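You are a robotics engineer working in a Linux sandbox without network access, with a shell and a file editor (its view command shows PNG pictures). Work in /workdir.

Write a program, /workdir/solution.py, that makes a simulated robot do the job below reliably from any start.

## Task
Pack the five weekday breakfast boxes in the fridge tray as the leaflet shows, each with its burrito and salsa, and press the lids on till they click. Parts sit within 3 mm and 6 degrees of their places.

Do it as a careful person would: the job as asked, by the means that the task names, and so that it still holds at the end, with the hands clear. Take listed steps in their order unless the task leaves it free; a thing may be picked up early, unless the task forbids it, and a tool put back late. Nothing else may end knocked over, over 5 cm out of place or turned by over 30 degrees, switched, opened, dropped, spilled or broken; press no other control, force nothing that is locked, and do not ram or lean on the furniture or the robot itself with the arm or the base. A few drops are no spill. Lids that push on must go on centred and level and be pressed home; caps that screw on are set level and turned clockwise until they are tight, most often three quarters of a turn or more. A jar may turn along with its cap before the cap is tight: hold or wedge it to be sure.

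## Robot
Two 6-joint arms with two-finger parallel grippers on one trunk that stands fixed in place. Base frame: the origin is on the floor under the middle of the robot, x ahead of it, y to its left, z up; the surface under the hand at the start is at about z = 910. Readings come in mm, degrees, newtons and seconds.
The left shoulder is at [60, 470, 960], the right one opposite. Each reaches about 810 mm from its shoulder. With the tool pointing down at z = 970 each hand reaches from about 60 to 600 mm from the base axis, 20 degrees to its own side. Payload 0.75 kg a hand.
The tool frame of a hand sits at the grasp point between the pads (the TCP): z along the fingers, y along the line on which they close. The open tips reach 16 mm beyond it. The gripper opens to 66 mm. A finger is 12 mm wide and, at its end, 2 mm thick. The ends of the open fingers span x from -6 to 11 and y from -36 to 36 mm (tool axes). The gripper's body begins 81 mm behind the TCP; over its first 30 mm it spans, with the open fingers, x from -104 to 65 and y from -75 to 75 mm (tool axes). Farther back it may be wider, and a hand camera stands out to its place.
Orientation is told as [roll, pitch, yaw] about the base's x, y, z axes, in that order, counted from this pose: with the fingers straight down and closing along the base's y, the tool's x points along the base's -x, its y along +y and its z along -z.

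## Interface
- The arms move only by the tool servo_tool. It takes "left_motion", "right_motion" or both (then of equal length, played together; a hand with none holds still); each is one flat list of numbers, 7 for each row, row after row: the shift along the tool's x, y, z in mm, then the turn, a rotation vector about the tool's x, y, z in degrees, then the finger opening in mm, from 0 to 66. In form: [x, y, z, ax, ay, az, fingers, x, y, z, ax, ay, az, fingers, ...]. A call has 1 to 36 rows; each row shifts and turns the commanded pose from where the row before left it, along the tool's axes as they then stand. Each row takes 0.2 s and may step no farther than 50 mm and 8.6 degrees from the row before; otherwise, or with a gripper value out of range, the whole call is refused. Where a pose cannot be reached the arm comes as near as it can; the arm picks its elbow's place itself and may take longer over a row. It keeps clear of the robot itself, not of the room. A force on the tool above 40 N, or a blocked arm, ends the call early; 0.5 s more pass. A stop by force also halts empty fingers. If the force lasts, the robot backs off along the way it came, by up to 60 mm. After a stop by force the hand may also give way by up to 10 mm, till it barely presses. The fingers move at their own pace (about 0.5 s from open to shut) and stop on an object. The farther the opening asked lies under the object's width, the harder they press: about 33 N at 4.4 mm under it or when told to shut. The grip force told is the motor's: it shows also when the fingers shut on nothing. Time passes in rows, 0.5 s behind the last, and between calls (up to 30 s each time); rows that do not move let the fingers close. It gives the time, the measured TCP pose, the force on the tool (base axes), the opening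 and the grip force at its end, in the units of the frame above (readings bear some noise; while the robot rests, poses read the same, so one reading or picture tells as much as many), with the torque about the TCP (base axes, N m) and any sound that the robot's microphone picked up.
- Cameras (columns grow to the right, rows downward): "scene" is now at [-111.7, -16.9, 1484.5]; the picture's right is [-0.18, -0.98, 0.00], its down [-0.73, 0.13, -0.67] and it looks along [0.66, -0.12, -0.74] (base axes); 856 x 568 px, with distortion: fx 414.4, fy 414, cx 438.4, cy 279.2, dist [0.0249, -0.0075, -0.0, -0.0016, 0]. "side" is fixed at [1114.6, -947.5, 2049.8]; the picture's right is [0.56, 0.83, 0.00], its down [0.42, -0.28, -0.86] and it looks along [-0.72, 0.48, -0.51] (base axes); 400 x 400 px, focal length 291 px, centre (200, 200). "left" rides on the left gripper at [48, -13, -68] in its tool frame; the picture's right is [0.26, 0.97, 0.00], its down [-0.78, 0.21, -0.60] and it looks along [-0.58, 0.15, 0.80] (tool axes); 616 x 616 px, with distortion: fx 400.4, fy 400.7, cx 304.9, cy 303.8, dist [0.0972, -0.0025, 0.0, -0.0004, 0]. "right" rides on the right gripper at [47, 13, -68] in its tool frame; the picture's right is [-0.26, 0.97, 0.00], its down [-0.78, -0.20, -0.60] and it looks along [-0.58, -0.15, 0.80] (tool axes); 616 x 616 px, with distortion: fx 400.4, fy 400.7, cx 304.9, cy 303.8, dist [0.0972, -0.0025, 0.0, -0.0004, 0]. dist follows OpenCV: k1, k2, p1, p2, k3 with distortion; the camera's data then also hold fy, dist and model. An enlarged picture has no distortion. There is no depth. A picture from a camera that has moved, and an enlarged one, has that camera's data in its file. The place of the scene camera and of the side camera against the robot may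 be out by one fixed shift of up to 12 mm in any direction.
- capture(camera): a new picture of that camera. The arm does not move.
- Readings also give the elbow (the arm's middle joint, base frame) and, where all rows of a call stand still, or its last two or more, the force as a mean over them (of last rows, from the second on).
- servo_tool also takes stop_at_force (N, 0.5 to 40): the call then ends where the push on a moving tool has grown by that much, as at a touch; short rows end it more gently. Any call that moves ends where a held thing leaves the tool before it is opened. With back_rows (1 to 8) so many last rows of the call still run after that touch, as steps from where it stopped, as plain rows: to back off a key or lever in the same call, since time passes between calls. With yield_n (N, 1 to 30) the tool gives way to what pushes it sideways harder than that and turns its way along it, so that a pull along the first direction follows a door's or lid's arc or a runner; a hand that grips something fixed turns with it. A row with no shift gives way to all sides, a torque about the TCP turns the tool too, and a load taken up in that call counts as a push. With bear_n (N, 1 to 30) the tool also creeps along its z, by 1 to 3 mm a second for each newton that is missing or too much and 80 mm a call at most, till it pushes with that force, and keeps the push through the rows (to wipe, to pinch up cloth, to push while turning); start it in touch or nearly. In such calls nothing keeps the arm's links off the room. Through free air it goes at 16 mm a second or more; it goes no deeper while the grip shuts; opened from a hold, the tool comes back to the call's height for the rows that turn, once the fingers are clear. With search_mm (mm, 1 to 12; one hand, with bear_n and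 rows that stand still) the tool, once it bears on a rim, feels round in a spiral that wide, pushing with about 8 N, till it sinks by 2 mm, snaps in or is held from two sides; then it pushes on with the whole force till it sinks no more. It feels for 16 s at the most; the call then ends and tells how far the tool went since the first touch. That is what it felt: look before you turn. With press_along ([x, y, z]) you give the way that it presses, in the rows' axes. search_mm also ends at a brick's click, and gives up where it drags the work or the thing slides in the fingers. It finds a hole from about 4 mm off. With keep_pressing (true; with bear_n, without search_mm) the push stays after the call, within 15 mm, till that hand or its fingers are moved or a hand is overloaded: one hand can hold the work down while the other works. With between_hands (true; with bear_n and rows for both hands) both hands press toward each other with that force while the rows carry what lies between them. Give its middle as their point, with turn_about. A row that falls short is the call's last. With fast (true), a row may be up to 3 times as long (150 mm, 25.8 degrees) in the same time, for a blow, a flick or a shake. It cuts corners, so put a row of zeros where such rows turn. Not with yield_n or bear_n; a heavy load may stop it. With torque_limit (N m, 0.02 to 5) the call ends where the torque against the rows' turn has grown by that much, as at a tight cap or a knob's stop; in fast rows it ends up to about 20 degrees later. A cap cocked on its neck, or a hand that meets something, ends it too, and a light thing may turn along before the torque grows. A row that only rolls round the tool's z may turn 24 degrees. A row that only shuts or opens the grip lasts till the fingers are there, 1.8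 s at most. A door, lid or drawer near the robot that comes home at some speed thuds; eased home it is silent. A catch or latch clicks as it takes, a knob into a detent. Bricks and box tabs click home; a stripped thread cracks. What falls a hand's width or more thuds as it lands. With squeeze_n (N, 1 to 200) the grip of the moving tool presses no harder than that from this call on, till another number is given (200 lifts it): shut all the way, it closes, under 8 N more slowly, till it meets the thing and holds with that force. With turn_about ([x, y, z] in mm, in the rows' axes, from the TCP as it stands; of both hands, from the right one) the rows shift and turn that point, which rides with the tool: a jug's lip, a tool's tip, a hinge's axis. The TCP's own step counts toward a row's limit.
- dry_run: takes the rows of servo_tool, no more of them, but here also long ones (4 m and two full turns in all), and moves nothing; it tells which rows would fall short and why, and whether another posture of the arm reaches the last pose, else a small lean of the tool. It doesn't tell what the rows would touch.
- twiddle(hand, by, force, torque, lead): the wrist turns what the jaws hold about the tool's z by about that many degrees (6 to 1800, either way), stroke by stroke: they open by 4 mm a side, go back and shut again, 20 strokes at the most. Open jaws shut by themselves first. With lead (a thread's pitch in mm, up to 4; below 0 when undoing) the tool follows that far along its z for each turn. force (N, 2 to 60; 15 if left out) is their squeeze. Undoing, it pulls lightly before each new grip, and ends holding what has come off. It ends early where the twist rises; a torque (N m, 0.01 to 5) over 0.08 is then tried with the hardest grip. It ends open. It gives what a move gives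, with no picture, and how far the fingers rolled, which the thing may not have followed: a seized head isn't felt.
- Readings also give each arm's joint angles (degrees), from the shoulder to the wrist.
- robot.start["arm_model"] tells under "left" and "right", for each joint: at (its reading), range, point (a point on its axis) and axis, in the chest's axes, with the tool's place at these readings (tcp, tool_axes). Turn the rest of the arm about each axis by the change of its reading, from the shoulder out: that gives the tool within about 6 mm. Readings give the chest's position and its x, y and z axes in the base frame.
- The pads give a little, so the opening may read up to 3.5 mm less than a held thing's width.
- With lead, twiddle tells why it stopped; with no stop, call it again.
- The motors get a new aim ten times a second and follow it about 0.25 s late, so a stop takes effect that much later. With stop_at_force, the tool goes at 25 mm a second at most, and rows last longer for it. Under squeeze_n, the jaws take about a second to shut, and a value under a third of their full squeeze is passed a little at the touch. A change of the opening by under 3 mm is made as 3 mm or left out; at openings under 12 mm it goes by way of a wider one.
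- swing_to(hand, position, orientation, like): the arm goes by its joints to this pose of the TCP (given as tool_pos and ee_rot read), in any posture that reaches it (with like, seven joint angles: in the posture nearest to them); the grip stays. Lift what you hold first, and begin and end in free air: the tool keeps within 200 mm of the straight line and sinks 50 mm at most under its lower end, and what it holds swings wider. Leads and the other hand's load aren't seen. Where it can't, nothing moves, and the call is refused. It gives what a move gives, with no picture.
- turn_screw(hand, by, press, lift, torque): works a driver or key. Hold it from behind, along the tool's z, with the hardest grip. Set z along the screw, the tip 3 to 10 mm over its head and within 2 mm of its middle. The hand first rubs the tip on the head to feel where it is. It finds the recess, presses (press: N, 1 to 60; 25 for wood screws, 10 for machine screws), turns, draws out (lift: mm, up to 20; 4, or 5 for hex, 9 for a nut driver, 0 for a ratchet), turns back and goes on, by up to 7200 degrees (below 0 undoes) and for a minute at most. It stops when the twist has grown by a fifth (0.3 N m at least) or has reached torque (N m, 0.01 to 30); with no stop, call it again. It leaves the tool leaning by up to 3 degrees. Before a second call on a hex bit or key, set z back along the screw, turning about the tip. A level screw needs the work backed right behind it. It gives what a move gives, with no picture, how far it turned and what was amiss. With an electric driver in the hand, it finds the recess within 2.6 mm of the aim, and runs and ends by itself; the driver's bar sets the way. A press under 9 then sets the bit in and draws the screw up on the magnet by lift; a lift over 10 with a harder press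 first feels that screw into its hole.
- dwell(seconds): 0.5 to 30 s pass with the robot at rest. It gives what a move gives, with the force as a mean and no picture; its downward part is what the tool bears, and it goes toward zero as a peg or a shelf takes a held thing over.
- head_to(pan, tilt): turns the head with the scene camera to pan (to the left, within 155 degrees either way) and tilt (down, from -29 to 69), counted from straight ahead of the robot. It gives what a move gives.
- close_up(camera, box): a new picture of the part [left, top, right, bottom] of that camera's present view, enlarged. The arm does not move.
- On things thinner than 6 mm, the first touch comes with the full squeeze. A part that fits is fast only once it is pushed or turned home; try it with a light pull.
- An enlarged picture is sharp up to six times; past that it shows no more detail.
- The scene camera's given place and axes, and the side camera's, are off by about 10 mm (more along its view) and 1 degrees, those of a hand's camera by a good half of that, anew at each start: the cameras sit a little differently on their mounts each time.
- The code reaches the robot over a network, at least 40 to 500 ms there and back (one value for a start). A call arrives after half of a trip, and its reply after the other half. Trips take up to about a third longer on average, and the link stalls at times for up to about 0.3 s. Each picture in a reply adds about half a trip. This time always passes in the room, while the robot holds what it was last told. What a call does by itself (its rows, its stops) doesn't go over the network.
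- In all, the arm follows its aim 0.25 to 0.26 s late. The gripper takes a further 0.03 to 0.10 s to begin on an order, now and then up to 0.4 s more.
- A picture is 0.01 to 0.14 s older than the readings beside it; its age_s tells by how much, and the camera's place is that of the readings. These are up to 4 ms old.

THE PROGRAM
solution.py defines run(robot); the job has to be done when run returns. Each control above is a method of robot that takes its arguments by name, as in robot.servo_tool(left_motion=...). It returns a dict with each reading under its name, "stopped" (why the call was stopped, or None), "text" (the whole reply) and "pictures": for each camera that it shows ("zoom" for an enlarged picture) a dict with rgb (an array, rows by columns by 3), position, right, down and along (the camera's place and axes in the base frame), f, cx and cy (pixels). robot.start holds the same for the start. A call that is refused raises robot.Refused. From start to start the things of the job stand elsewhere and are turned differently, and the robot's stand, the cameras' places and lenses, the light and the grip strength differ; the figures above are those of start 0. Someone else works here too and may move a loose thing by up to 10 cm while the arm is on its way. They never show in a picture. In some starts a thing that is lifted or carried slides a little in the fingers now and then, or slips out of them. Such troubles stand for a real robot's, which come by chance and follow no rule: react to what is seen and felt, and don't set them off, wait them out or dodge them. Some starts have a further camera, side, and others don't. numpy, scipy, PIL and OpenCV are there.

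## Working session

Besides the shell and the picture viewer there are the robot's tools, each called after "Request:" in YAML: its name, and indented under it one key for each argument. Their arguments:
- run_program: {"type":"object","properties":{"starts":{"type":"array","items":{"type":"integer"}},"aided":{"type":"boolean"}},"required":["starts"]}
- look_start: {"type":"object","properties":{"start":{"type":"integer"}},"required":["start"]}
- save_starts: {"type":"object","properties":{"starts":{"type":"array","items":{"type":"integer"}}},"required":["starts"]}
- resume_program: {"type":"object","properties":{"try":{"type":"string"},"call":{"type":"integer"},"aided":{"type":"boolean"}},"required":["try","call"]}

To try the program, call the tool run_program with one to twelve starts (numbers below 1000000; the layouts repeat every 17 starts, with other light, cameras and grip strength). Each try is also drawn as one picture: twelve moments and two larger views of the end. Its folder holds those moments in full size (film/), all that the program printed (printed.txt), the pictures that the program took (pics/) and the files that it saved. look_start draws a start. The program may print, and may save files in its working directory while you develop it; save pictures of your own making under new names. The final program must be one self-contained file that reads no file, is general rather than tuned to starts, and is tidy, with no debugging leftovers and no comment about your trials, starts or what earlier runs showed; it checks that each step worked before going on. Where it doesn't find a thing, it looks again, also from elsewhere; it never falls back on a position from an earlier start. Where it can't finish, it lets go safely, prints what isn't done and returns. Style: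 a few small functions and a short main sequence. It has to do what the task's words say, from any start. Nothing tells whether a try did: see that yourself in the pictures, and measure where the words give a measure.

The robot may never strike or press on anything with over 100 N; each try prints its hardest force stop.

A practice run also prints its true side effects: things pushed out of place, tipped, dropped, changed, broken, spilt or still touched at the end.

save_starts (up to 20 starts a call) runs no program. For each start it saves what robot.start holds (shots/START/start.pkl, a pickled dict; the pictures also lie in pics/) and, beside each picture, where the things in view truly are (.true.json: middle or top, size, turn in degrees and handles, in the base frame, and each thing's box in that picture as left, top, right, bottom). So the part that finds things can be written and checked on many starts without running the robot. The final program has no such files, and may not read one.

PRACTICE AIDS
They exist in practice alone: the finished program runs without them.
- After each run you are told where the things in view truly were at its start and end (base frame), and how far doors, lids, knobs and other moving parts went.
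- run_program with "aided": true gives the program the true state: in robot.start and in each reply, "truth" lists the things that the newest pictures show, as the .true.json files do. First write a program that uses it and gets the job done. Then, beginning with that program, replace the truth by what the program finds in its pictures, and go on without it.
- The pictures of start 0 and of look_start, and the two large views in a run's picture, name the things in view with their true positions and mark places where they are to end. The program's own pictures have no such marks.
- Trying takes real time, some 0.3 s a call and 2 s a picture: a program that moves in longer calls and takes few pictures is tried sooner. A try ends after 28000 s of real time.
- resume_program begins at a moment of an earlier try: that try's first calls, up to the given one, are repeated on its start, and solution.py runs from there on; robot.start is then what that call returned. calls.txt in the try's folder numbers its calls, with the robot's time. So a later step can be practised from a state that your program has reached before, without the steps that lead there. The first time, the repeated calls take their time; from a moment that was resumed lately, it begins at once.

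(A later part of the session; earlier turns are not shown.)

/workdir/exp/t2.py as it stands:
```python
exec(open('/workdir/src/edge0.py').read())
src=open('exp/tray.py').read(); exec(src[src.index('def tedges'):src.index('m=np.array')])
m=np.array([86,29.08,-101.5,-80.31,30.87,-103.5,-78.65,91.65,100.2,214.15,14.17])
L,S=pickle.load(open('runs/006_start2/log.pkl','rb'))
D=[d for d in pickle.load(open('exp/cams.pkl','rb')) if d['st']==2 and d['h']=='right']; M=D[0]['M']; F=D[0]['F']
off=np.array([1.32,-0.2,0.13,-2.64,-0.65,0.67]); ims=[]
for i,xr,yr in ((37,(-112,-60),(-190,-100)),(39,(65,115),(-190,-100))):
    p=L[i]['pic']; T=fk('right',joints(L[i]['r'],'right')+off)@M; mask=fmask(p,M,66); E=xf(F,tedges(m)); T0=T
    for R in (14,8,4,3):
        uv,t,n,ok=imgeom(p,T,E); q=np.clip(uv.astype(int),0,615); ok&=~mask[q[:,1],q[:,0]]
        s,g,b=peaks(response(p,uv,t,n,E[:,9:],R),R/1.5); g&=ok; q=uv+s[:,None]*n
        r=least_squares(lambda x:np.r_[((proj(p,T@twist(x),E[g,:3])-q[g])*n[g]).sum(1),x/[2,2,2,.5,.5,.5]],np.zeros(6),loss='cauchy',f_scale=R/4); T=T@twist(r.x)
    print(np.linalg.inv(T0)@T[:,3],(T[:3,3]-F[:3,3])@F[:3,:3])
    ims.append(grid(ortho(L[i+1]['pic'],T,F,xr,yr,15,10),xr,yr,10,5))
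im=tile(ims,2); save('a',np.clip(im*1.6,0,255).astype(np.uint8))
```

```bash
cd /workdir; ls; ls p exp; cat build.sh; cat /tmp/t2.py; wc -l p/*
```

```text
build.sh
exp
p
pics
runs
shots
solution.py
src
start0
v
exp:
_r.py
after.py
arm.py
arm2.py
arm3.py
ba.pkl
ba.py
ba2.pkl
ba2.py
base.py
bias.py
brief.py
cams.pkl
creep.py
ctx.py
dent.py
dev.py
downs.py
drift.py
drops.py
e1.py
e10.py
e11.py
e2.py
e3.py
e4.py
e5.py
e6.py
e7.py
e8.py
e9.py
ed1.py
ed2.py
ed3.py
ed4.py
ed5.py
ed6.py
ed7.py
est.py
fake.py
falsepos.py
far.py
far2.py
far3.py
fing.pkl
fing.py
first.py
force_drop.py
force_drop2.py
force_nip.py
force_tug.py
forced.py
held.py
hit.py
hollow.py
inhand.py
job_sim.py
lids.py
lids2.py
loads.py
mid.py
mkresume.py
mount.pkl
moves.py
mv.py
p_032
p_033
p_034
p_037
p_038
p_038pre
path.py
pics.py
plan_sim.py
pp.py
r1.py
r2.py
r3.py
r4.py
realslips.py
refind.py
resurvey.py
route_stat.py
runfake.py
score.py
show.py
smoke.py
solution_040.py
sp.json
sq.py
stat.py
stiff.py
sub.py
t10.py
t2.py
t3.py
t4.py
t5.py
t6.py
t7.py
t8.py
t9.py
t_far.py
t_far2.py
t_z.py
tray.py
w0.pkl
w1.pkl
w12.pkl
w16.pkl
w4.pkl
w9.pkl
zbias.py

p:
a_kin.py
b_model.py
c_view.py
d_world.py
e_find.py
f_plan.py
g_move.py
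h_look.py
i_job.py
#!/bin/bash
cd /workdir; cat p/[a-y]_*.py exp/dev.py "$@" > solution.py
exec(open('/workdir/exp/base.py').read())
L=looks('038_start130'); d=[d for d in L if d['n']==915][0]; W=restore(d['world']); v=mkview(d); observe(W,v)
def desc(g):
    t=np.degrees(np.arctan2(np.hypot(*g.T[:2,2]),-g.T[2,2]))*np.sign(g.T[2,0]+1e-9); tip=apply(g.T,TIP[None])[0]
    return f"{g.hand[0].upper()}{t:.0f} y{tip[1]:.1f} z{tip[2]:.1f}"
for day in range(1,5):
    p=W.filled('burrito',day); G=goal_pose(W,'burrito',day); keep=p.base,W.x[p.index].copy()
    for dx,dy in ((3,0),(0,2.5),(0,-4),(2,5.5)):
        p.base=G@pose([dx,dy,0]); W.x[p.index]=0; leg=plan(W,p,G)
        print(day,dx,dy,leg and (desc((leg[1].options*2)[leg[0]]),leg[2].T is G),end=' | ')
    p.base,W.x[p.index]=keep; print()
b=W.filled('box',1); T=W.pose(b); W.lose(b,T); observe(W,v); print(b.base is not None and untwist(inv(T)@W.pose(b)))
  131 p/a_kin.py
  100 p/b_model.py
  143 p/c_view.py
  178 p/d_world.py
  240 p/e_find.py
  276 p/f_plan.py
  292 p/g_move.py
   76 p/h_look.py
  397 p/i_job.py
 1833 total
```

```bash
cd /workdir; cat p/f_plan.py
```

```text
# ---------------------------------------------------------------- planning grasps

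TIP = np.array([2.5, 0, 16.2])            # the middle between the fingertips, in the tool's frame
REACH = 602.5                             # from the shoulder to the wrist, just short of a straight arm
LOWEST, HIGHEST = np.array([-170, -98, 10, -168, 14, -172]), np.array([170, 64, 165, 168, 121, 172])
OPEN = 66.0
UNWIND = {'box': 2.5, 'burrito': 7, 'cup': 7, 'lid': 7}     # the cost of rolling the wrist the long way round
TILTS = (-28, -15, 0, 10, 20, 28, 35, 41, 46, 51, 55)
WIDTH = {'box': 57, 'burrito': 41, 'cup': 42.5, 'lid': 57.5}   # between the fingers
DROP = {'burrito': 4.5}                   # let go this high: the fingers don't fit between it and its box
SEAT = {'box': (0, 0, 0), 'burrito': (25.5, 0, 2.5), 'cup': (-56.5, 0, 2.5), 'lid': (0, 0, 26.5)}   # in a box
SYMMETRY = {'box': [0], 'burrito': [0, 180], 'cup': range(0, 360, 10), 'lid': [0, 180]}
BODY = np.array([(x, y, z) for x in (-35, 35) for y in range(-75, 76, 25) for z in (-81, -110)]
                + [(x, y, z) for x, z in ((65, -62), (65, -85), (45, -55), (-65, -100), (-83, -97), (-101, -94),
                                          (-110, -117)) for y in range(-24, 25, 12)]
                + [(x, y, z) for x in (-38, 38) for y in (-35, 35) for z in (-150, -200, -240)], float)


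@cache
def hand_points(opening):
    """Points on the hand, and the clearance that each should keep."""
    fingers = [(x, s * (opening / 2 + y), TIP[2] - d) for d in (0, 3, 6, 9, 12, 16, 20, 25, 32, 42, 56, 75)
               for x in (-2.3 - .36 * d, 7.4 + .2 * d) for y in (.1 * d, 2.3 + .43 * min(d, 50)) for s in (1, -1)]
    points = np.vstack([fingers, BODY])
    return points, np.minimum(.05 * (TIP[2] - points[:, 2]), 5)


def distance(kind, points, solid=False):
    """How far points in a part's frame lie outside the part; for the solid ones a box counts as full."""
    length, width, height = SIZE[kind]
    x, y, z = np.moveaxis(points, -1, 0)
    if kind == 'burrito':
        return np.maximum(abs(x) - length, (abs(y) ** ROUND + (z - 21.7).clip(0) ** ROUND) ** (1 / ROUND) - width)
    side = np.hypot(x, y) - width if kind == 'cup' else np.maximum(abs(x) - length, abs(y) - width)
    block = np.maximum(side + 3.5 * (kind == 'lid') * (z > 10), z - height)
    if kind != 'box':
        return block
    wall = np.maximum(abs(side + 1 + .09 * (height - z).clip(0)) - 1, z - height)
    divider = np.maximum(np.maximum(abs(x - DIVIDER) - 1.5, z - 28), side)
    return np.where(solid, block, np.min([wall, divider, np.maximum(side, z - 3)], 0))


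def leaflet_span(world):
    """Between which y of the tray's frame the leaflet can stand, given the parts beside it."""
    right, left = -260, 260
    for part in world.standing():
        points = apply(inv(world.pose(world.tray)) @ world.pose(part), hull_points(part.kind))
        for y in points[points[:, 0] > 115, 1]:
            right, left = (right, min(left, y - 8)) if y > 0 else (max(right, y + 8), left)
    return right, left


def room_distance(world, points):
    """How far points keep from the counter, the wall, the upper arms and the leaflet that leans behind the tray."""
    tray = pose([545, 0, TABLE]) if world.tray.base is None else world.pose(world.tray)
    x, y, z = np.moveaxis(apply(inv(tray), points), -1, 0)
    leaflet = np.maximum(np.maximum((108 + .3 * z - x) * .95, z - 320),
                         np.maximum(y - world.leaflet[1], world.leaflet[0] - y))
    upper_arms = norm(abs(points[..., :2]) - shoulder('left')[:2], axis=-1) - 95
    return np.min([leaflet, z, COUNTER[1] - points[..., 0], upper_arms], 0)


def clearance(world, points, skip=(), solid=False):
    """The distance of each point from the nearest thing in the room."""
    least, solid = room_distance(world, points), np.broadcast_to(solid, points.shape[:-1])
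    for part in world.standing():
        T = world.pose(part)
        near = (points[..., 2] < T[2, 3] + 70) & (abs(points[..., :2] - T[:2, 3]).max(-1) < max(SIZE[part.kind]) + 50)
        if part not in skip and near.any():
            least[near] = np.minimum(least[near], distance(part.kind, apply(inv(T), points[near]), solid[near]))
    return least


def hull_points(kind):
    """Points round the underside of a part."""
    length, width, _ = SIZE[kind]
    return np.array([(x, y, 0) for x in np.linspace(-length, length, 9) for y in (-width, 0, width)])


class Grasp:
    """A way to hold a part: T is the tool's pose in the part's frame."""

    def __init__(self, hand, x, y, lowest, yaw, tilt, width, cost, spin=0, way=None, opening=None):
        R = attitude(yaw, tilt) @ turn(2, spin)
        tip = np.array([x, y, lowest + abs(R[2]) @ [4.85, width / 2, 0]])
        self.T = pose(tip - R @ TIP, R)
        droop = 3 * (0 < width < 10) * np.sign(tip @ R[:, 1])      # a box sags from a wall that is pinched
        self.sag = twist(np.r_[tip, droop * np.cross(R[:, 1], [0, 0, 1])]) @ pose(-tip)
        self.hand, self.width, self.way = hand, width, way
        self.opening = min(width + (18 if width < 10 else 14), OPEN) if opening is None else opening
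        self.cost = cost + (8 - tilt / 10 if tilt < 0 else (abs(tilt - 30) / 20) ** 2)


@cache
def grasps(kind):
    pinches = [(x, y * np.sign(yaw), z, yaw, 3, z / 4 + (y < 0)) for x in (-81, DIVIDER, 81) for yaw in (90, -90)
               for y, z in ((0, 20), (10, 20), (0, 23), (0, 26), (-8, 26)) if x != DIVIDER or z == 20]
    pinches += [(x, y, 22, yaw, 3, 7) for x in (-56, 56) for y in (-28, 28) for yaw in (0, 180)]
    across = [(x, 0, 18, yaw, WIDTH[kind], (x / 60) ** 2) for x in range(-60, 61, 15) for yaw in (0, 180)]
    spots = {'box': across + pinches,
             'burrito': [(x, 0, 25, 0, WIDTH[kind], cost) for x, cost in ((3, 0), (-7, 1.5), (-16, 5))],
             'cup': [(0, 0, 31.5, 0, WIDTH[kind], 0)],
             'lid': [(x, 0, 13, skew, WIDTH[kind], (x / 40) ** 2 + abs(skew))
                     for x in (-60, -45, -30, 45, 60) for skew in (0, -4, 4)]}[kind]
    options = [Grasp(hand, x, y, z, yaw, tilt, width, cost)
               for hand in SIDE for x, y, z, yaw, width, cost in spots for tilt in TILTS]
    return [grasp for grasp in options if distance(kind, apply(grasp.T, hand_points(grasp.opening)[0])).min() > .9]


@cache
def nips():
    """Ways to take a burrito out of a box: with the fingers barely open, and as deep as the walls allow."""
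    return [Grasp(hand, 3, y, z, 0, tilt, WIDTH['burrito'], abs(y) / 3 + z - 26, opening=47)
            for hand, y, z, tilt in product(SIDE, (-1.5, 0, 1.5), (26, 27.5, 29, 30.5), TILTS)]


@cache
def shoves():
    """Ways to push a burrito aside, with the shut fingertips on its shoulder."""
    return [Grasp(hand, x, y, z, yaw, tilt, 0, abs(x) / 5 + (z - 36), way=(0, -24, 0), opening=0)
            for hand, x, (y, z), yaw, tilt in product(SIDE, (-15, 0, 15), ((20.6, 36), (19, 38)), (0, 180), TILTS)]


@cache
def presses():
    """Ways to set the shut fingertips on the middle of a lid, the more upright the better."""
    return [Grasp(hand, 0, 0, SIZE['lid'][2], yaw, tilt, 0, tilt / 20)
            for hand in SIDE for yaw in range(0, 180, 10) for tilt in TILTS if tilt >= 0]


@cache
def rakes():
    """Ways to draw a lid nearer: hooked behind its far edge, or, farther off, pushed at its end by one finger."""
    options = []
    for hand, s in product(SIDE, (1, -1)):
        for tilt, over, skew in product((45, 50, 55, 59, 62), (9, 16), range(-40, 41, 10)):
            depth = (over - 2.5) * np.tan(np.radians(79 - tilt))
            options.append(Grasp(hand, 58 * s, 28.4 + over, 28 - depth, skew - 90, -tilt, 0,
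                                 abs(skew) / 20 - min(depth, 7), way=(0, -90, 0)))
        options += [Grasp(hand, 62 * s, -8, 14, skew - 90, -tilt, OPEN - 3, 8 + abs(skew) / 10,
                          spin=28 * s, way=(-50 * s, -42, 0))
                    for tilt in (55, 60, 64) for skew in (-10, 0, 10)]
    return [rake for rake in options if distance('lid', apply(rake.T, hand_points(rake.width + 3)[0])).min() > -1.5]


@cache
def tugs():
    """Ways to draw a box nearer by a wall, with the hand laid lower than a carry allows."""
    walls = [(x, 0, yaw) for x in (-81, 81) for yaw in (90, -90)]
    walls += [(x, y, 90 - np.sign(x) * 90) for x in (-58, 58) for y in (-28, 28)]
    options = [Grasp(hand, x, y, z, yaw + skew, -tilt, 3, z / 4 + abs(skew) / 5, way=turn(2, yaw) @ [75, 0, 2])
               for (x, y, yaw), hand, z, tilt, skew in product(walls, SIDE, (23, 26), (45, 52, 58, 63), (0, -12, 12))]
    return [tug for tug in options if distance('box', apply(tug.T, hand_points(tug.opening)[0])).min() > .9]


def strain(world, hand, tools):
    """What it costs an arm to bring its tool to these poses; infinite if it can't."""
    q = world.aim(hand, tools)
    w = world.wrist(hand, tools)
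    spare = REACH - norm(w, axis=-1)
    play = np.minimum(q - LOWEST, HIGHEST - q).min(-1)
    able = (spare > 0) & (play > 0) & (norm(w[..., :2], axis=-1) > 190)
    roll = (HIGHEST[5] - abs(q[..., 5])) * np.sin(np.radians(q[..., 4]))      # how far the tool can still be turned
    cost = 16 * np.exp(-abs(spare) / 7) + 3 * np.exp(-abs(spare) / 20) + 2 * np.exp(-abs(play) / 3)
    return np.where(able, cost + 8 * np.exp(-abs(roll) / 2), np.inf)


class Spot:
    """A place for a part, with the cost of each grasp there. picking: the fingers open wide there."""

    def __init__(self, world, part, T, options, picking):
        self.world, self.part, self.T, self.options, self.picking = world, part, T, options, picking
        self.variants = T @ pose([0, 0, 0], turn(2, np.array(SYMMETRY[part.kind])))
        on_part = np.array([grasp.T if picking else inv(grasp.sag) @ grasp.T for grasp in options])
        self.tools = self.variants[:, None] @ on_part
        slant = abs(self.tools[..., 2, 1] - [grasp.T[2, 1] for grasp in options])    # the fingers come down upright
        self.costs, self.wound, self.checked = np.where(slant < .45, (slant / .12) ** 2, np.inf), 0 * slant, False
        for hand in SIDE:
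            own = np.array([grasp.hand == hand for grasp in options])
            lifted = world.aim(hand, raised(self.tools[:, own], 100))
            liftable = ((LOWEST - 2 < lifted) & (lifted < HIGHEST + 2)).all(-1)
            self.costs[:, own] += np.where(liftable, strain(world, hand, self.tools[:, own]), np.inf)
            self.wound[:, own] = np.sign(lifted[..., 5])

    def check(self):
        """Adds the cost of coming near other things."""
        openings = np.array([grasp.opening if self.picking else grasp.width + 3 for grasp in self.options])
        for opening in set(openings):
            which = np.isfinite(self.costs) & (openings == opening)
            points, margin = hand_points(opening)
            points = apply(raised(self.tools[which], 0 if self.picking else DROP.get(self.part.kind, 0)), points)
            slack = (clearance(self.world, points, [self.part], margin > 3.7) - margin).min(1)
            self.costs[which] += np.where(slack > -1, 2 * np.exp(-slack.clip(-1) / 2), np.inf)
        self.checked = True
        return self

    def prices(self):
        """The cost of each variant and grasp, first with the wrist wound one way, then the other."""
        return np.hstack([self.costs + UNWIND[self.part.kind] * (self.wound != way) for way in (1, -1)])

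    def tool(self, index):
        return self.tools[self.prices()[:, index].argmin(), index % len(self.options)]


def beneath(world, kind, T, room):
    """The standing things that, seen from above, come nearer than room to a part at T."""
    points = apply(T, hull_points(kind))
    return [other for other in world.standing()
            if distance(other.kind, apply(inv(world.pose(other)), points) * [1, 1, 0]).min() < room]


def is_free(world, part, T):
    points = apply(T, hull_points(part.kind) + [0, 0, 11])
    allowed = {part, world.tray} if T[2, 3] > TABLE + 1 else {part}
    inside = points[:, 0].min() > COUNTER[0] + 8 and abs(points[:, 1]).max() < 530
    return inside and room_distance(world, points).min() > 10 and allowed.issuperset(beneath(world, part.kind, T, 10))


def stages(world, part):
    """Free places where a part can be set down for a new grasp: on the counter, a box also on the tray."""
    step = {'box': 30, 'burrito': 30, 'cup': 360, 'lid': 15}[part.kind]
    yaws = range(0, 360 if part.kind == 'box' else 180, step)
    side = np.sign(world.pose(part)[1, 3]) if part.hand is None else SIDE[part.hand]
    places = [(x, y) for x in (310, 350, 385) for y in range(-120, 121, 40)]
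    places += [(x, side * y) for x in (360, 440, 520, 600) for y in (280, 360, 440)]
    poses = [pose([x, y, TABLE], turn(2, yaw)) for x, y in places for yaw in yaws]
    if part.kind == 'box':
        poses += [world.pose(world.tray) @ pose([x, y, 15], turn(2, s * yaw))
                  for yaw, rows in ((90, (-40, -10)), (60, (-10,)), (120, (-10,))) for s in (1, -1)
                  for x in rows for y in np.arange(-3, 4) * PITCH / 2 if yaw == 90 or y % PITCH == 0]
    return [T for T in poses if is_free(world, part, T)]


def plan(world, part, goal, legs=4):
    """The cheapest way to the goal in up to so many carries: the index of its first grasp and two spots, or None."""
    boxed = any(other.kind == 'box' and world.pose(part)[2, 3] < world.pose(other)[2, 3] + 12
                for other in beneath(world, part.kind, world.pose(part), -2.5))
    options = nips() if part.kind == 'burrito' and boxed else grasps(part.kind)
    fees = np.array([grasp.cost + (10, 13, 20, np.inf)[part.failed.count(grasp)] for grasp in options] * 2)
    start = Spot(world, part, world.pose(part), options, True).check()
    end = Spot(world, part, goal, options, False).check()
    held, final = start.prices().min(0) + fees, end.prices().min(0)
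    if np.isinf(held.min() + final.min()):
        return None
    direct = held + final
    spots = [Spot(world, part, T, options, True) for T in stages(world, part)] if direct.min() >= 22 else []
    while True:
        table = np.array([spot.prices().min(0) for spot in spots] + [final + np.inf])
        cost, indices, stops, reached, trail = direct.min(), [direct.argmin()], [], held, []
        for _ in range(legs - 1):
            onward = (reached + table).min(1)[:, None] + table + fees
            trail.append((onward.argmin(0), (reached + table).argmin(1)))
            reached = onward.min(0)
            if (reached + final).min() < cost:
                cost, indices, stops = (reached + final).min(), [(reached + final).argmin()], []
                for left_from, came_by in reversed(trail):
                    stops.insert(0, spots[left_from[indices[0]]])
                    indices.insert(0, came_by[left_from[indices[0]]])
        if all(spot.checked for spot in stops):
            return (indices[0], start, (stops + [end])[0]) if cost < np.inf else None
        for spot in stops:
            if not spot.checked:
                spot.check()


def seats(world, kind, day):
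    """Where a part belongs on this day, going by the tray's pocket and by the box that stands in it."""
    pocket = world.pose(world.tray) @ pose([8.3, (2 - day) * PITCH, 6])
    box = pocket if kind == 'box' else world.pose(world.filled('box', day))
    return [T @ pose(SEAT[kind]) for T in (box if kind == 'lid' else pocket, box)]


def goal_pose(world, kind, day):
    return between(*seats(world, kind, day), .5)
```

```bash
cd /workdir; cat p/i_job.py; cat exp/base.py; cat exp/force_nip.py
```

```text
# ---------------------------------------------------------------- picking and placing

HOVER, CLEAR, NEAR = 45, 21, 12
SQUEEZE = {'box': 25, 'burrito': 12, 'cup': 12, 'lid': 15}
SNUG = {'box': 1.8, 'burrito': 2.4, 'cup': 2.2}       # a part that lands farther off is set in anew
FAIR = {'box': 4, 'burrito': 2.8, 'cup': 2.8}         # the same before its lid goes on; a box's pocket keeps it near


def offset(kind, A, B):
    """How far apart two poses of a part are: level distance and turn."""
    D = inv(B) @ A
    return norm(D[:2, 3]), abs(wrap(heading(D), {'box': 360, 'cup': 1e-6}.get(kind, 180)))


def alike(kind, T, other):
    """Of the poses in which a part looks as it does at T, the nearest to the other."""
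    turns = T @ pose([0, 0, 0], turn(2, np.arange(0, 360, {'box': 360, 'cup': 1}.get(kind, 180))))
    return turns[(turns[:, :3, :3] * other[:3, :3]).sum((1, 2)).argmax()]


def vagueness(arm, part):
    """The standard error of the part's place against this hand."""
    x, y, *_, yaw = np.diag(arm.world.spread(arm, part))
    return np.sqrt(x + y + yaw * (part.kind != 'cup') * np.radians(SIZE[part.kind][0]) ** 2)


def slipping(world, part, doubt):
    """The root of a covariance for a held part that may slide (along, across, up) and turn about the fingertips."""
    back = inv(world.pose(part)) @ pose(TIP)
    R = np.c_[np.cross(back[:3, 1], [0, 0, 1]), back[:3, 1], [0, 0, 1]]
    lever, turning = np.radians(np.cross(back[:3, 3], np.eye(3)).T), R * (.15 if part.kind == 'cup' else 1)
    return np.block([[R, lever @ turning], [0 * R, turning]]) * doubt


def approach(arm, spot, tool):
    """Hovers over a part and measures it anew, since someone may have moved it; gives the tool's pose at it."""
    world, opening, part, expected = arm.world, arm.opening, spot.part, spot.T

    def seen_there(fits):
        if part.base is None or np.greater(offset(part.kind, world.pose(part), expected), (6, 5)).any():
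            raise Trouble(f'the {part} has moved')
        return part in fits

    arm.travel(arm.hover(tool, HOVER))
    world.loosen(part, resting(3, 2))
    seen = seen_there(arm.look())
    if not seen or vagueness(arm, part) > 1.2:
        if not any(seen_there(inspect(arm, expected, height)) or seen for height in (200, 290)) and part.last is None:
            world.lose(part, expected)
            raise Trouble(f'the {part} is not to be seen')
        arm.opening = opening
        arm.travel(arm.hover(tool, HOVER))
        seen_there(arm.look())
    return arm.within_reach(alike(part.kind, world.pose(part), expected) @ inv(expected) @ tool, 3)


def holds(arm, grasp):
    return max(grasp.width - 7, 1) < arm.read('opening') < grasp.width + 5


def seize(arm, part, grasp, T):
    """Lowers the open fingers from just above the tool pose T, and closes them on the part."""
    world = arm.world
    arm.settle(T, 1.5)
    for attempt in range(3):
        arm.stroke(T, CLEAR)
        arm.settle(T, 1)
        if abs(arm.stroke(T, 0, 1.2)) < 4 + attempt / 2 and arm.astray(T) < 3:
            break
    else:
        raise Trouble(f'the fingers did not get down at the {part}')
    arm.fingers(0, squeeze_n=SQUEEZE[part.kind] if grasp.width > 10 else 200)
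    held, pinched = inv(arm.pose()) @ world.pose(part) @ grasp.sag, grasp.width < 10
    if not pinched:                   # the fingers have centred it
        middle = apply(inv(held), TIP[None]) * [part.kind != 'cup', 0, 1]
        held = pose(apply(held, middle)[0] * [0, -1, 0]) @ held
    world.put(part, held, np.zeros(6), arm.hand)
    world.loosen(part, slipping(world, part, [1, 1.5, 1, 4, 2, 2] if pinched else [.7, .4, .7, .6, 1.5, 1.5]))


def pick(arm, part, grasp, spot, tool):
    arm.opening = grasp.opening
    T = approach(arm, spot, tool)
    if grasp in grasps('burrito'):    # one that fell and rolled looks higher than it lies: go deeper each time
        depth = np.clip(arm.world.pose(part)[2, 3] - TABLE, 0, min(5 * len(part.failed) - 5, 15))
        part.base, T = raised(part.base, -depth), raised(T, -depth)
    seize(arm, part, grasp, T)
    arm.origin = arm.pose()
    if not holds(arm, grasp):
        raise Trouble(f'the fingers missed the {part}')
    arm.stroke(T, HOVER)
    check_load(arm, part, grasp)


def check_load(arm, part, grasp):
    """Measures how the part sits in the fingers, where it may have slid."""
    world = arm.world
    arm.look()
    held, before = world.pose(part), (world.x.copy(), world.P.copy())
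    world.loosen(part, slipping(world, part, [.8, .15, .8, .3, 1.5, .3]))
    fit = track(world, arm.view, part, slipping(world, part, [5, .3, 5, 1, 8, 1]))
    slide = untwist(inv(held) @ world.pose(part))
    if part.kind in ('burrito', 'lid') and norm(slide[:3]) < 3.5 and norm(slide[3:]) < 5.5:
        world.x, world.P = before     # their faint edges tell no more than the grasp did
    if not holds(arm, grasp) or (fit and fit.good.mean() < .5 and len(part.failed) < 4):
        raise Trouble(f'the {part} has slipped')


def release(arm, T, opening):
    """Opens the fingers, only a little while they are low, and lifts them clear."""
    arm.fingers(opening)
    arm.stroke(T, HOVER)
    arm.opening = OPEN
    arm.stroke(T, 2 * HOVER)


def lower(arm, T, opening, slack, sag):
    """Lowers the load from just above T, and anew if it lands more than slack off its aim or sag above it."""
    points = hand_points(opening)[0]
    heights = [h for h in np.arange(-.5, NEAR + 2) if clearance(arm.world, apply(raised(T, h), points)).min() > 1.2]
    blocked = 0
    for limit in (slack, slack + .3, slack + .6, np.inf):
        if not heights or blocked == 2:
            break
        if arm.settle(T) < 2.5:
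            down = arm.stroke(T, heights[0], 2) < sag
            if arm.world.clicks or (down and norm(arm.misses(arm.q, T).mean(0)[:2]) < limit):
                return True
            blocked += not down
        arm.stroke(T, NEAR)
    return False


def place(arm, part, grasp, target, tool):
    """Sets the held part down with the tool near the given pose; target() tells where, by the newest pictures."""
    world = arm.world
    level = target()[2, 3] - TABLE
    capping, packing = level > 20, 1 < level < 12

    def aim():
        T = alike(part.kind, target(), tool @ world.pose(part)) @ inv(world.pose(part))
        return arm.within_reach(T, .7 if capping or packing else 8)

    arm.travel(arm.hover(aim(), HOVER))
    if capping:                       # a clear lid can't be made out over the tray
        arm.look()
    else:
        check_load(arm, part, grasp)
    if arm.settle(aim()) > 3.5 or arm.stroke(aim(), NEAR, 6) > 6:
        raise Trouble(f'the {part} does not get over its place')
    if not capping:
        check_load(arm, part, grasp)
    T, opening = aim(), min(arm.read('opening') + (5 if grasp.width > 10 else 14), OPEN)
    slack, sag = (1, 3.5) if packing else (np.inf, 3.5 if level > 1 else 7)
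    if not holds(arm, grasp) or not lower(arm, T, opening, slack, sag):
        raise Trouble(f'the {part} does not go down')
    down = arm.pose() @ world.pose(part)
    world.put(part, pose([*down[:2, 3], target()[2, 3]], turn(2, heading(down))), [1.5, 1.5, 1, .7, .7, 1.5])
    release(arm, T, opening)
    if capping:
        return
    if part not in arm.look():
        inspect(arm, down, 200)
    if part.base is None:
        raise Trouble(f'the {part} is not where it was put')


# ---------------------------------------------------------------- working with the fingertips

def touch(arms, part, options):
    """Brings the fingertips just short of a part in the cheapest of these ways; gives arm, way and tool pose."""
    world = arms['left'].world
    spot = Spot(world, part, world.pose(part), options, part.kind != 'lid').check()
    if part.kind == 'burrito':        # it is to go toward the side with more room
        shoved = apply(spot.variants, hull_points('burrito') + options[0].way + [0, 0, 21])
        spot.costs -= 2 * clearance(world, shoved, [part]).min(1, keepdims=True)
    costs = spot.prices().min(0) + [option.cost for option in options * 2]
    if np.isinf(costs.min()):
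        raise Trouble(f'no hand reaches the {part}')
    option, T = (options * 2)[costs.argmin()], spot.tool(costs.argmin())
    arm = take_turn(arms, option.hand)
    arm.opening = option.opening if option.width else 0
    if part.day is None:
        T = approach(arm, spot, T)
    else:
        arm.travel(arm.hover(T, HOVER))
    arm.settle(T, 1.5)
    arm.stroke(T, NEAR)
    arm.settle(T, 1.5)
    return arm, option, T


def drag(arms, part):
    """Draws a lid or a box that lies too far for a carry toward the robot, or a burrito from its neighbour."""
    world, pinch = arms['left'].world, part.kind == 'box'
    part.tries += 1
    arm, rake, T = touch(arms, part, {'box': tugs, 'burrito': shoves, 'lid': rakes}[part.kind]())
    rake.cost += 1
    arm.stroke(T, 0, 2)
    way, hooked = (T @ inv(rake.T))[:3, :3] @ rake.way, part.kind == 'lid' and not rake.width
    end = pose(way) @ T
    world.lose(part, pose(way / 2) @ world.pose(part))
    if pinch:
        arm.fingers(0, squeeze_n=200)
    arm.follow(world.aim(arm.hand, np.array(arm.straight(T, end, 6))), 0, (0, 0, -3 * hooked))
    if pinch:
        arm.fingers(rake.opening)
    arm.stroke(end, HOVER)
    part.failed.clear()
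    inspect(arm, part.last, 250)


def press(arms, lid):
    """Presses on a lid, and harder if it does not click."""
    arm, _, T = touch(arms, lid, presses())
    for force in (20, 28, 32):
        arm.stroke(T, 1)
        arm.bear(force)
        arm.stroke(T, NEAR)
        if arm.world.clicks:
            break
    arm.stroke(T, HOVER)


def shut(arms, lid, grasp, tool):
    """Presses a lid home; one that won't click is taken off again, to be set on anew."""
    world = arms['left'].world
    if not world.clicks:
        persist(arms, lambda arms: press(arms, lid), 3)
    lid.clicked = world.clicks > 0
    if not lid.clicked:
        arm, T = take_turn(arms, grasp.hand), alike('lid', world.pose(lid), tool @ inv(grasp.T)) @ grasp.T
        arm.opening = grasp.opening
        arm.travel(arm.hover(T, HOVER))
        seize(arm, lid, grasp, raised(T, 6))
        arm.stroke(T, HOVER)
        raise Trouble('a lid did not click')


# ---------------------------------------------------------------- the job

def accept(world, part, day, limit):
    """Counts a part as packed if it sits within the limit; the more often it didn't, the less strict the test."""
    limits = np.array([limit, limit + 1.5]) + .2 * part.tries
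    good = part.base is not None and all((offset(part.kind, world.pose(part), T) < limits).all()
                                         for T in seats(world, part.kind, day))
    part.day, part.tries = (day, part.tries) if good else (None, part.tries + 1)
    return good


def review(arm, tool, day):
    """Measures a day's box from where this hand will bring the lid; tells if all still sits well."""
    world = arm.world
    packed = [world.filled(kind, day) for kind in ('box', 'burrito', 'cup')]
    arm.opening = OPEN
    arm.travel(arm.hover(tool, 90))
    arm.look()
    for part in packed:
        world.loosen(part, resting(1.5, 1))
        track(world, arm.view, part, resting(6, 4))
    return all(accept(world, part, day, FAIR[part.kind]) for part in packed)


def carry(arms, part, day):
    """Takes a part one leg of the way to its place; False if no way leads there."""
    world = arms['left'].world
    goal = goal_pose(world, part.kind, day)
    close = offset(part.kind, world.pose(part), goal)[0] < 10
    fell_in = part.failed and part.kind != 'lid' and norm((world.pose(part) - goal)[:3, 3]) < 4
    if fell_in and accept(world, part, day, SNUG[part.kind]):
        return True
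    strays = [other for other in beneath(world, part.kind, goal, 0) if other.day is None and other is not world.tray]
    leg = plan(world, part, goal)
    if leg is None or (set(strays) - {part} and not close):
        return close and accept(world, part, day, 3)
    index, start, spot = leg
    grasp, tool, last = (start.options * 2)[index], spot.tool(index), spot.T is goal
    arm = take_turn(arms, grasp.hand)
    if last and part.kind == 'lid' and not review(arm, tool, day):
        return True
    part.failed.append(grasp)         # stays if the carry fails, so that the next try differs
    pick(arm, part, grasp, start, start.tool(index))
    world.clicks = 0
    place(arm, part, grasp, lambda: goal_pose(world, part.kind, day) if last else spot.T, tool)
    if last and part.kind == 'lid':
        part.day = day
        shut(arms, part, grasp, tool)
    elif last:
        accept(world, part, day, SNUG[part.kind])
    part.failed.clear()
    return True


def fill(arms, kind, days):
    """Does the next thing toward filling these days with parts of one kind; False if nothing can be done."""
    world = arms['left'].world
    loose = [part for part in world.standing()
             if part.kind == kind and part.day is None and part.tries < 8 and len(part.failed) < 16]
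    from_left = sum(world.pose(part)[1, 3] for part in loose) > 0
    for day in sorted(days, reverse=from_left):       # the far end first, so that no load passes over finished work
        goal = goal_pose(world, kind, day)
        for part in sorted(loose, key=lambda part: norm((world.pose(part) - goal)[:3, 3])):
            if part.hue == LEAFLET[kind][day] and carry(arms, part, day):
                return True
    stuck = [part for part in loose
             if kind != 'cup' and part.hue in [LEAFLET[kind][day] for day in days]
             and world.pose(part)[2, 3] < TABLE + 5 and (kind == 'burrito' or world.pose(part)[0, 3] > 560)]
    if stuck:
        drag(arms, min(stuck, key=lambda part: world.pose(part)[0, 3]))
    return bool(stuck)


def advance(arms):
    """Does the next thing in the leaflet's order; False if nothing is left that can be done."""
    world, ready = arms['left'].world, range(5)
    for part in world.parts:
        if part.base is None and part.tries < 6:
            part.tries += 3 * (not seek(arms, part))
            return True
    for kind in LEAFLET:
        days = [day for day in ready if not world.filled(kind, day)]
        if days and fill(arms, kind, days):
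            return True
        ready = [day for day in ready if day not in days]
    return False


def recover(arms):
    """Frees the hands after trouble: what one holds goes back to where it was taken up."""
    for arm in arms.values():
        part = arm.load()
        if part:
            arm.call('dwell', seconds=2)          # fingers that have lost it come to shut
        if part and arm.read('opening') > 1:
            arm.travel(arm.hover(arm.origin, HOVER))
            arm.settle(arm.origin, 2)
            arm.stroke(arm.origin, 1, 3)
        here = arm.pose()
        if part:
            arm.world.lose(part, here @ arm.world.pose(part))
        if part or here[2, 3] < SAFE + HOVER:
            release(arm, here, min(arm.read('opening') + 6, OPEN))
            inspect(arm, pose([*here[:2, 3], TABLE]), 290)


def look_round(arms):
    for arm in arms.values():
        arm.swing(inverse(arm.hand, vantage(arm.hand, 380, SIDE[arm.hand] * 440, 1230, SIDE[arm.hand] * 30, 25)))
        arm.look()
    survey(arms, arm.world.parts)
    if arm.world.tray.base is not None:
        arm.world.leaflet = leaflet_span(arm.world)
    return arm.world.tray.base is None


def stand_clear(arms):
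    recover(arms)
    for arm in arms.values():
        park(arm)


def let_go(arms):
    """The last resort: sets a load that could not be taken back down right where it hangs."""
    for arm in arms.values():
        if arm.load():
            lowest = apply(arm.pose() @ arm.world.pose(arm.load()), corners(arm.load().kind))[:, 2].min()
            arm.stroke(raised(arm.pose(), TABLE - lowest), 1, 3)
            release(arm, arm.pose(), OPEN)


def persist(arms, step, rounds):
    """Repeats a step for as long as it tells of more to do, and recovers from trouble on the way."""
    troubled = False
    for _ in range(rounds):
        try:
            if troubled:
                recover(arms)
            troubled = False
            if not step(arms):
                return
        except (Trouble, ValueError) as trouble:
            print('Trying again:', trouble)
            troubled = True


def run(robot):
    world = World()
    arms = {hand: Arm(robot, world, hand) for hand in SIDE}
    persist(arms, look_round, 3)
    if world.tray.base is not None:
        persist(arms, advance, 120)
    persist(arms, stand_clear, 4)
    persist(arms, let_go, 1)
    missing = [f'{DAYS[day]} {kind}' for kind in LEAFLET for day in range(5) if not world.filled(kind, day)]
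    missing += [f'{DAYS[lid.day]} click' for lid in world.parts if lid.kind == 'lid' and lid.day is not None
                and not lid.clicked]
    print('Not done: ' + ', '.join(missing) if missing else 'All five boxes are packed and their lids have clicked.')
import glob,pickle,time,sys,json
for f in sorted(glob.glob('/workdir/p/[a-y]_*.py')): exec(compile(open(f).read(),f,'exec'))
np.set_printoptions(precision=2,suppress=True,linewidth=200)
def save(name,im): cv2.imwrite('/workdir/v/'+name+'.png',np.ascontiguousarray(im[:,:,::-1]))
def tile(ims,n):
    h=max(i.shape[0] for i in ims); w=max(i.shape[1] for i in ims)
    ims=[cv2.copyMakeBorder(i,0,h-i.shape[0],0,w-i.shape[1],0) for i in ims]
    while len(ims)%n: ims.append(ims[0]*0)
    return np.vstack([np.hstack(ims[i:i+n]) for i in range(0,len(ims),n)])
def small(im,s): return cv2.resize(im,(s,s),interpolation=cv2.INTER_AREA)
def dots(im,uv,col,r=1.3):
    for u in uv:
        if abs(u).max()<2000: cv2.circle(im,(int(round(u[0]*8)),int(round(u[1]*8))),int(r*8),col,-1,cv2.LINE_AA,3)
def drawfit(im,view,fit,r=1.3):
    if not hasattr(fit,'good'): return
    uv=view.project(apply(fit.T,fit.edges[:,:3])); dots(im,uv[fit.good],(0,255,255),r); dots(im,uv[~fit.good],(255,0,255),r)
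def views007(st):
    L=pickle.load(open(f'/workdir/runs/007_start{st}/log.pkl','rb'))
    return [View(d['pic'],d['r'],d['hand']) for d in L],L

def looks(run):
    out=[]
    with open(f'/workdir/runs/{run}/looks.pkl','rb') as f:
        while True:
            try: out.append(pickle.load(f))
            except EOFError: return out
def restore(s):
    W=World(); W.x=s['x'].copy(); W.P=s['P'].astype(float); W.last_q=dict(s['last_q']); W.leaflet=s['leaflet']
    for p,(b,h,d,*_) in zip(W.parts,s["parts"]): p.base,p.hand,p.day=b,h,d
    return W
def mkview(d):
    pic=dict(d['pic']); pic['rgb']=cv2.imdecode(pic['rgb'],1); return View(pic,d['reply'],d['hand'])
def replay(run,ns,parts=None,n=3,name='a',size=616):
    L=[d for d in looks(run) if d['n'] in ns]; ims=[]
    for d in L:
        W=restore(d['world']); v=mkview(d); im=cv2.imdecode(d['pic']['rgb'],1); W.arrive(v); v.hide_fingers(W.relative(v,None))
        for p in W.known():
            if p.hand not in (None,v.hand) or (parts and p.kind not in parts): continue
            uv=v.project(apply(W.relative(v,p),corners(p.kind)))
            if (uv.max(0)<0).any() or (uv.min(0)>616).any(): continue
            try: f=W.fit(v,p)
            except Exception as e: print(d['n'],p,'ERR'); continue
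            drawfit(im,v,f,2)
            if f.seen>=10: print(d['n'],p,p.hand,'%.2f/%d'%(f.match,f.seen),untwist(inv(W.relative(v,p))@f.T))
        cv2.putText(im,str(d['n']),(5,25),0,.8,(255,255,0),2); ims.append(small(im,size))
    save(name,tile(ims,n))
def timeline(run,f=lambda t:True):
    last={}
    for d in looks(run):
        out=[]
        for t in d['truth'] or []:
            c=np.array(t['centre']); k=t['name'].split()[-1][:3]
            if not f(t): continue
            near=[(norm(c-v),kk) for kk,v in last.items() if kk[0]==k]
            dist,key=min(near) if near else (1e9,None)
            if dist>20: last[(k,len(last))]=c
            elif dist>0: out.append(f'{k}{c.astype(int).tolist()}{(c-last[key]).astype(int).tolist()}'); last[key]=c
        if out: print(d['n'],*out)

# practice only: shoves a burrito against its neighbour, and sets burritos down off-centre
MAXTROUBLE=12; _rng=np.random.default_rng(); _off=set(); _tow=[None]; _did=[False]
_place3=place
def place(arm,part,grasp,target,tool):
    if part.kind=='burrito' and target()[2,3]>TABLE+2 and round(target()[1,3]/43) not in _off and grasp not in nips():
        _off.add(round(target()[1,3]/43)); d=[_rng.uniform(-3,3),_rng.choice([-1,1])*_rng.uniform(2.5,5),0]; dlog('   OFFSET',np.array(d))
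        return _place3(arm,part,grasp,lambda:target()@pose(d),tool)
    return _place3(arm,part,grasp,target,tool)
_check3=Spot.check
def _dcheck(self):
    _check3(self)
    if _tow[0] is not None: self.costs+=200*(self.variants[:,:3,1]@_tow[0]>0)[:,None]
    return self
Spot.check=_dcheck
_fill3=fill; _shoves=shoves
def fill(arms,kind,days):
    global shoves
    W=_W[0]
    if kind=='cup': _print('BURRITOS DONE'); raise KeyboardInterrupt
    if kind=='burrito' and not _did[0]:
        _did[0]=True; B=sorted([p for p in W.standing() if p.kind=='burrito'],key=lambda p:W.pose(p)[1,3]); i=_rng.integers(4); a,b=(B[i],B[i+1])[::_rng.choice([-1,1])]
        gap=distance('burrito',apply(inv(W.pose(b))@W.pose(a),hull_points('burrito')*[.8,1,1])).min(); _tow[0]=(W.pose(b)-W.pose(a))[:3,3]
        opts=[Grasp('left',0,0,0,0,0,0,0) for o in _shoves()]
        for n,o in zip(opts,_shoves()): n.__dict__.update(o.__dict__); n.way=(0,-gap-_rng.uniform(0,0)-1,0)
        shoves=lambda:opts; dlog('CROWD',a,tr(a,W),b,tr(b,W),gap)
        try: drag(arms,a)
        finally: shoves=_shoves; _tow[0]=None; a.tries=0
        return True
    return _fill3(arms,kind,days)
_run3=_run
def _run(robot):
    try: _run3(robot)
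    except KeyboardInterrupt: pass
_desc=desc
def desc(g): return _desc(g)+(' nip y%.1f z%.0f'%tuple(apply(g.T,TIP[None])[0][1:]) if g in nips() else '')
```

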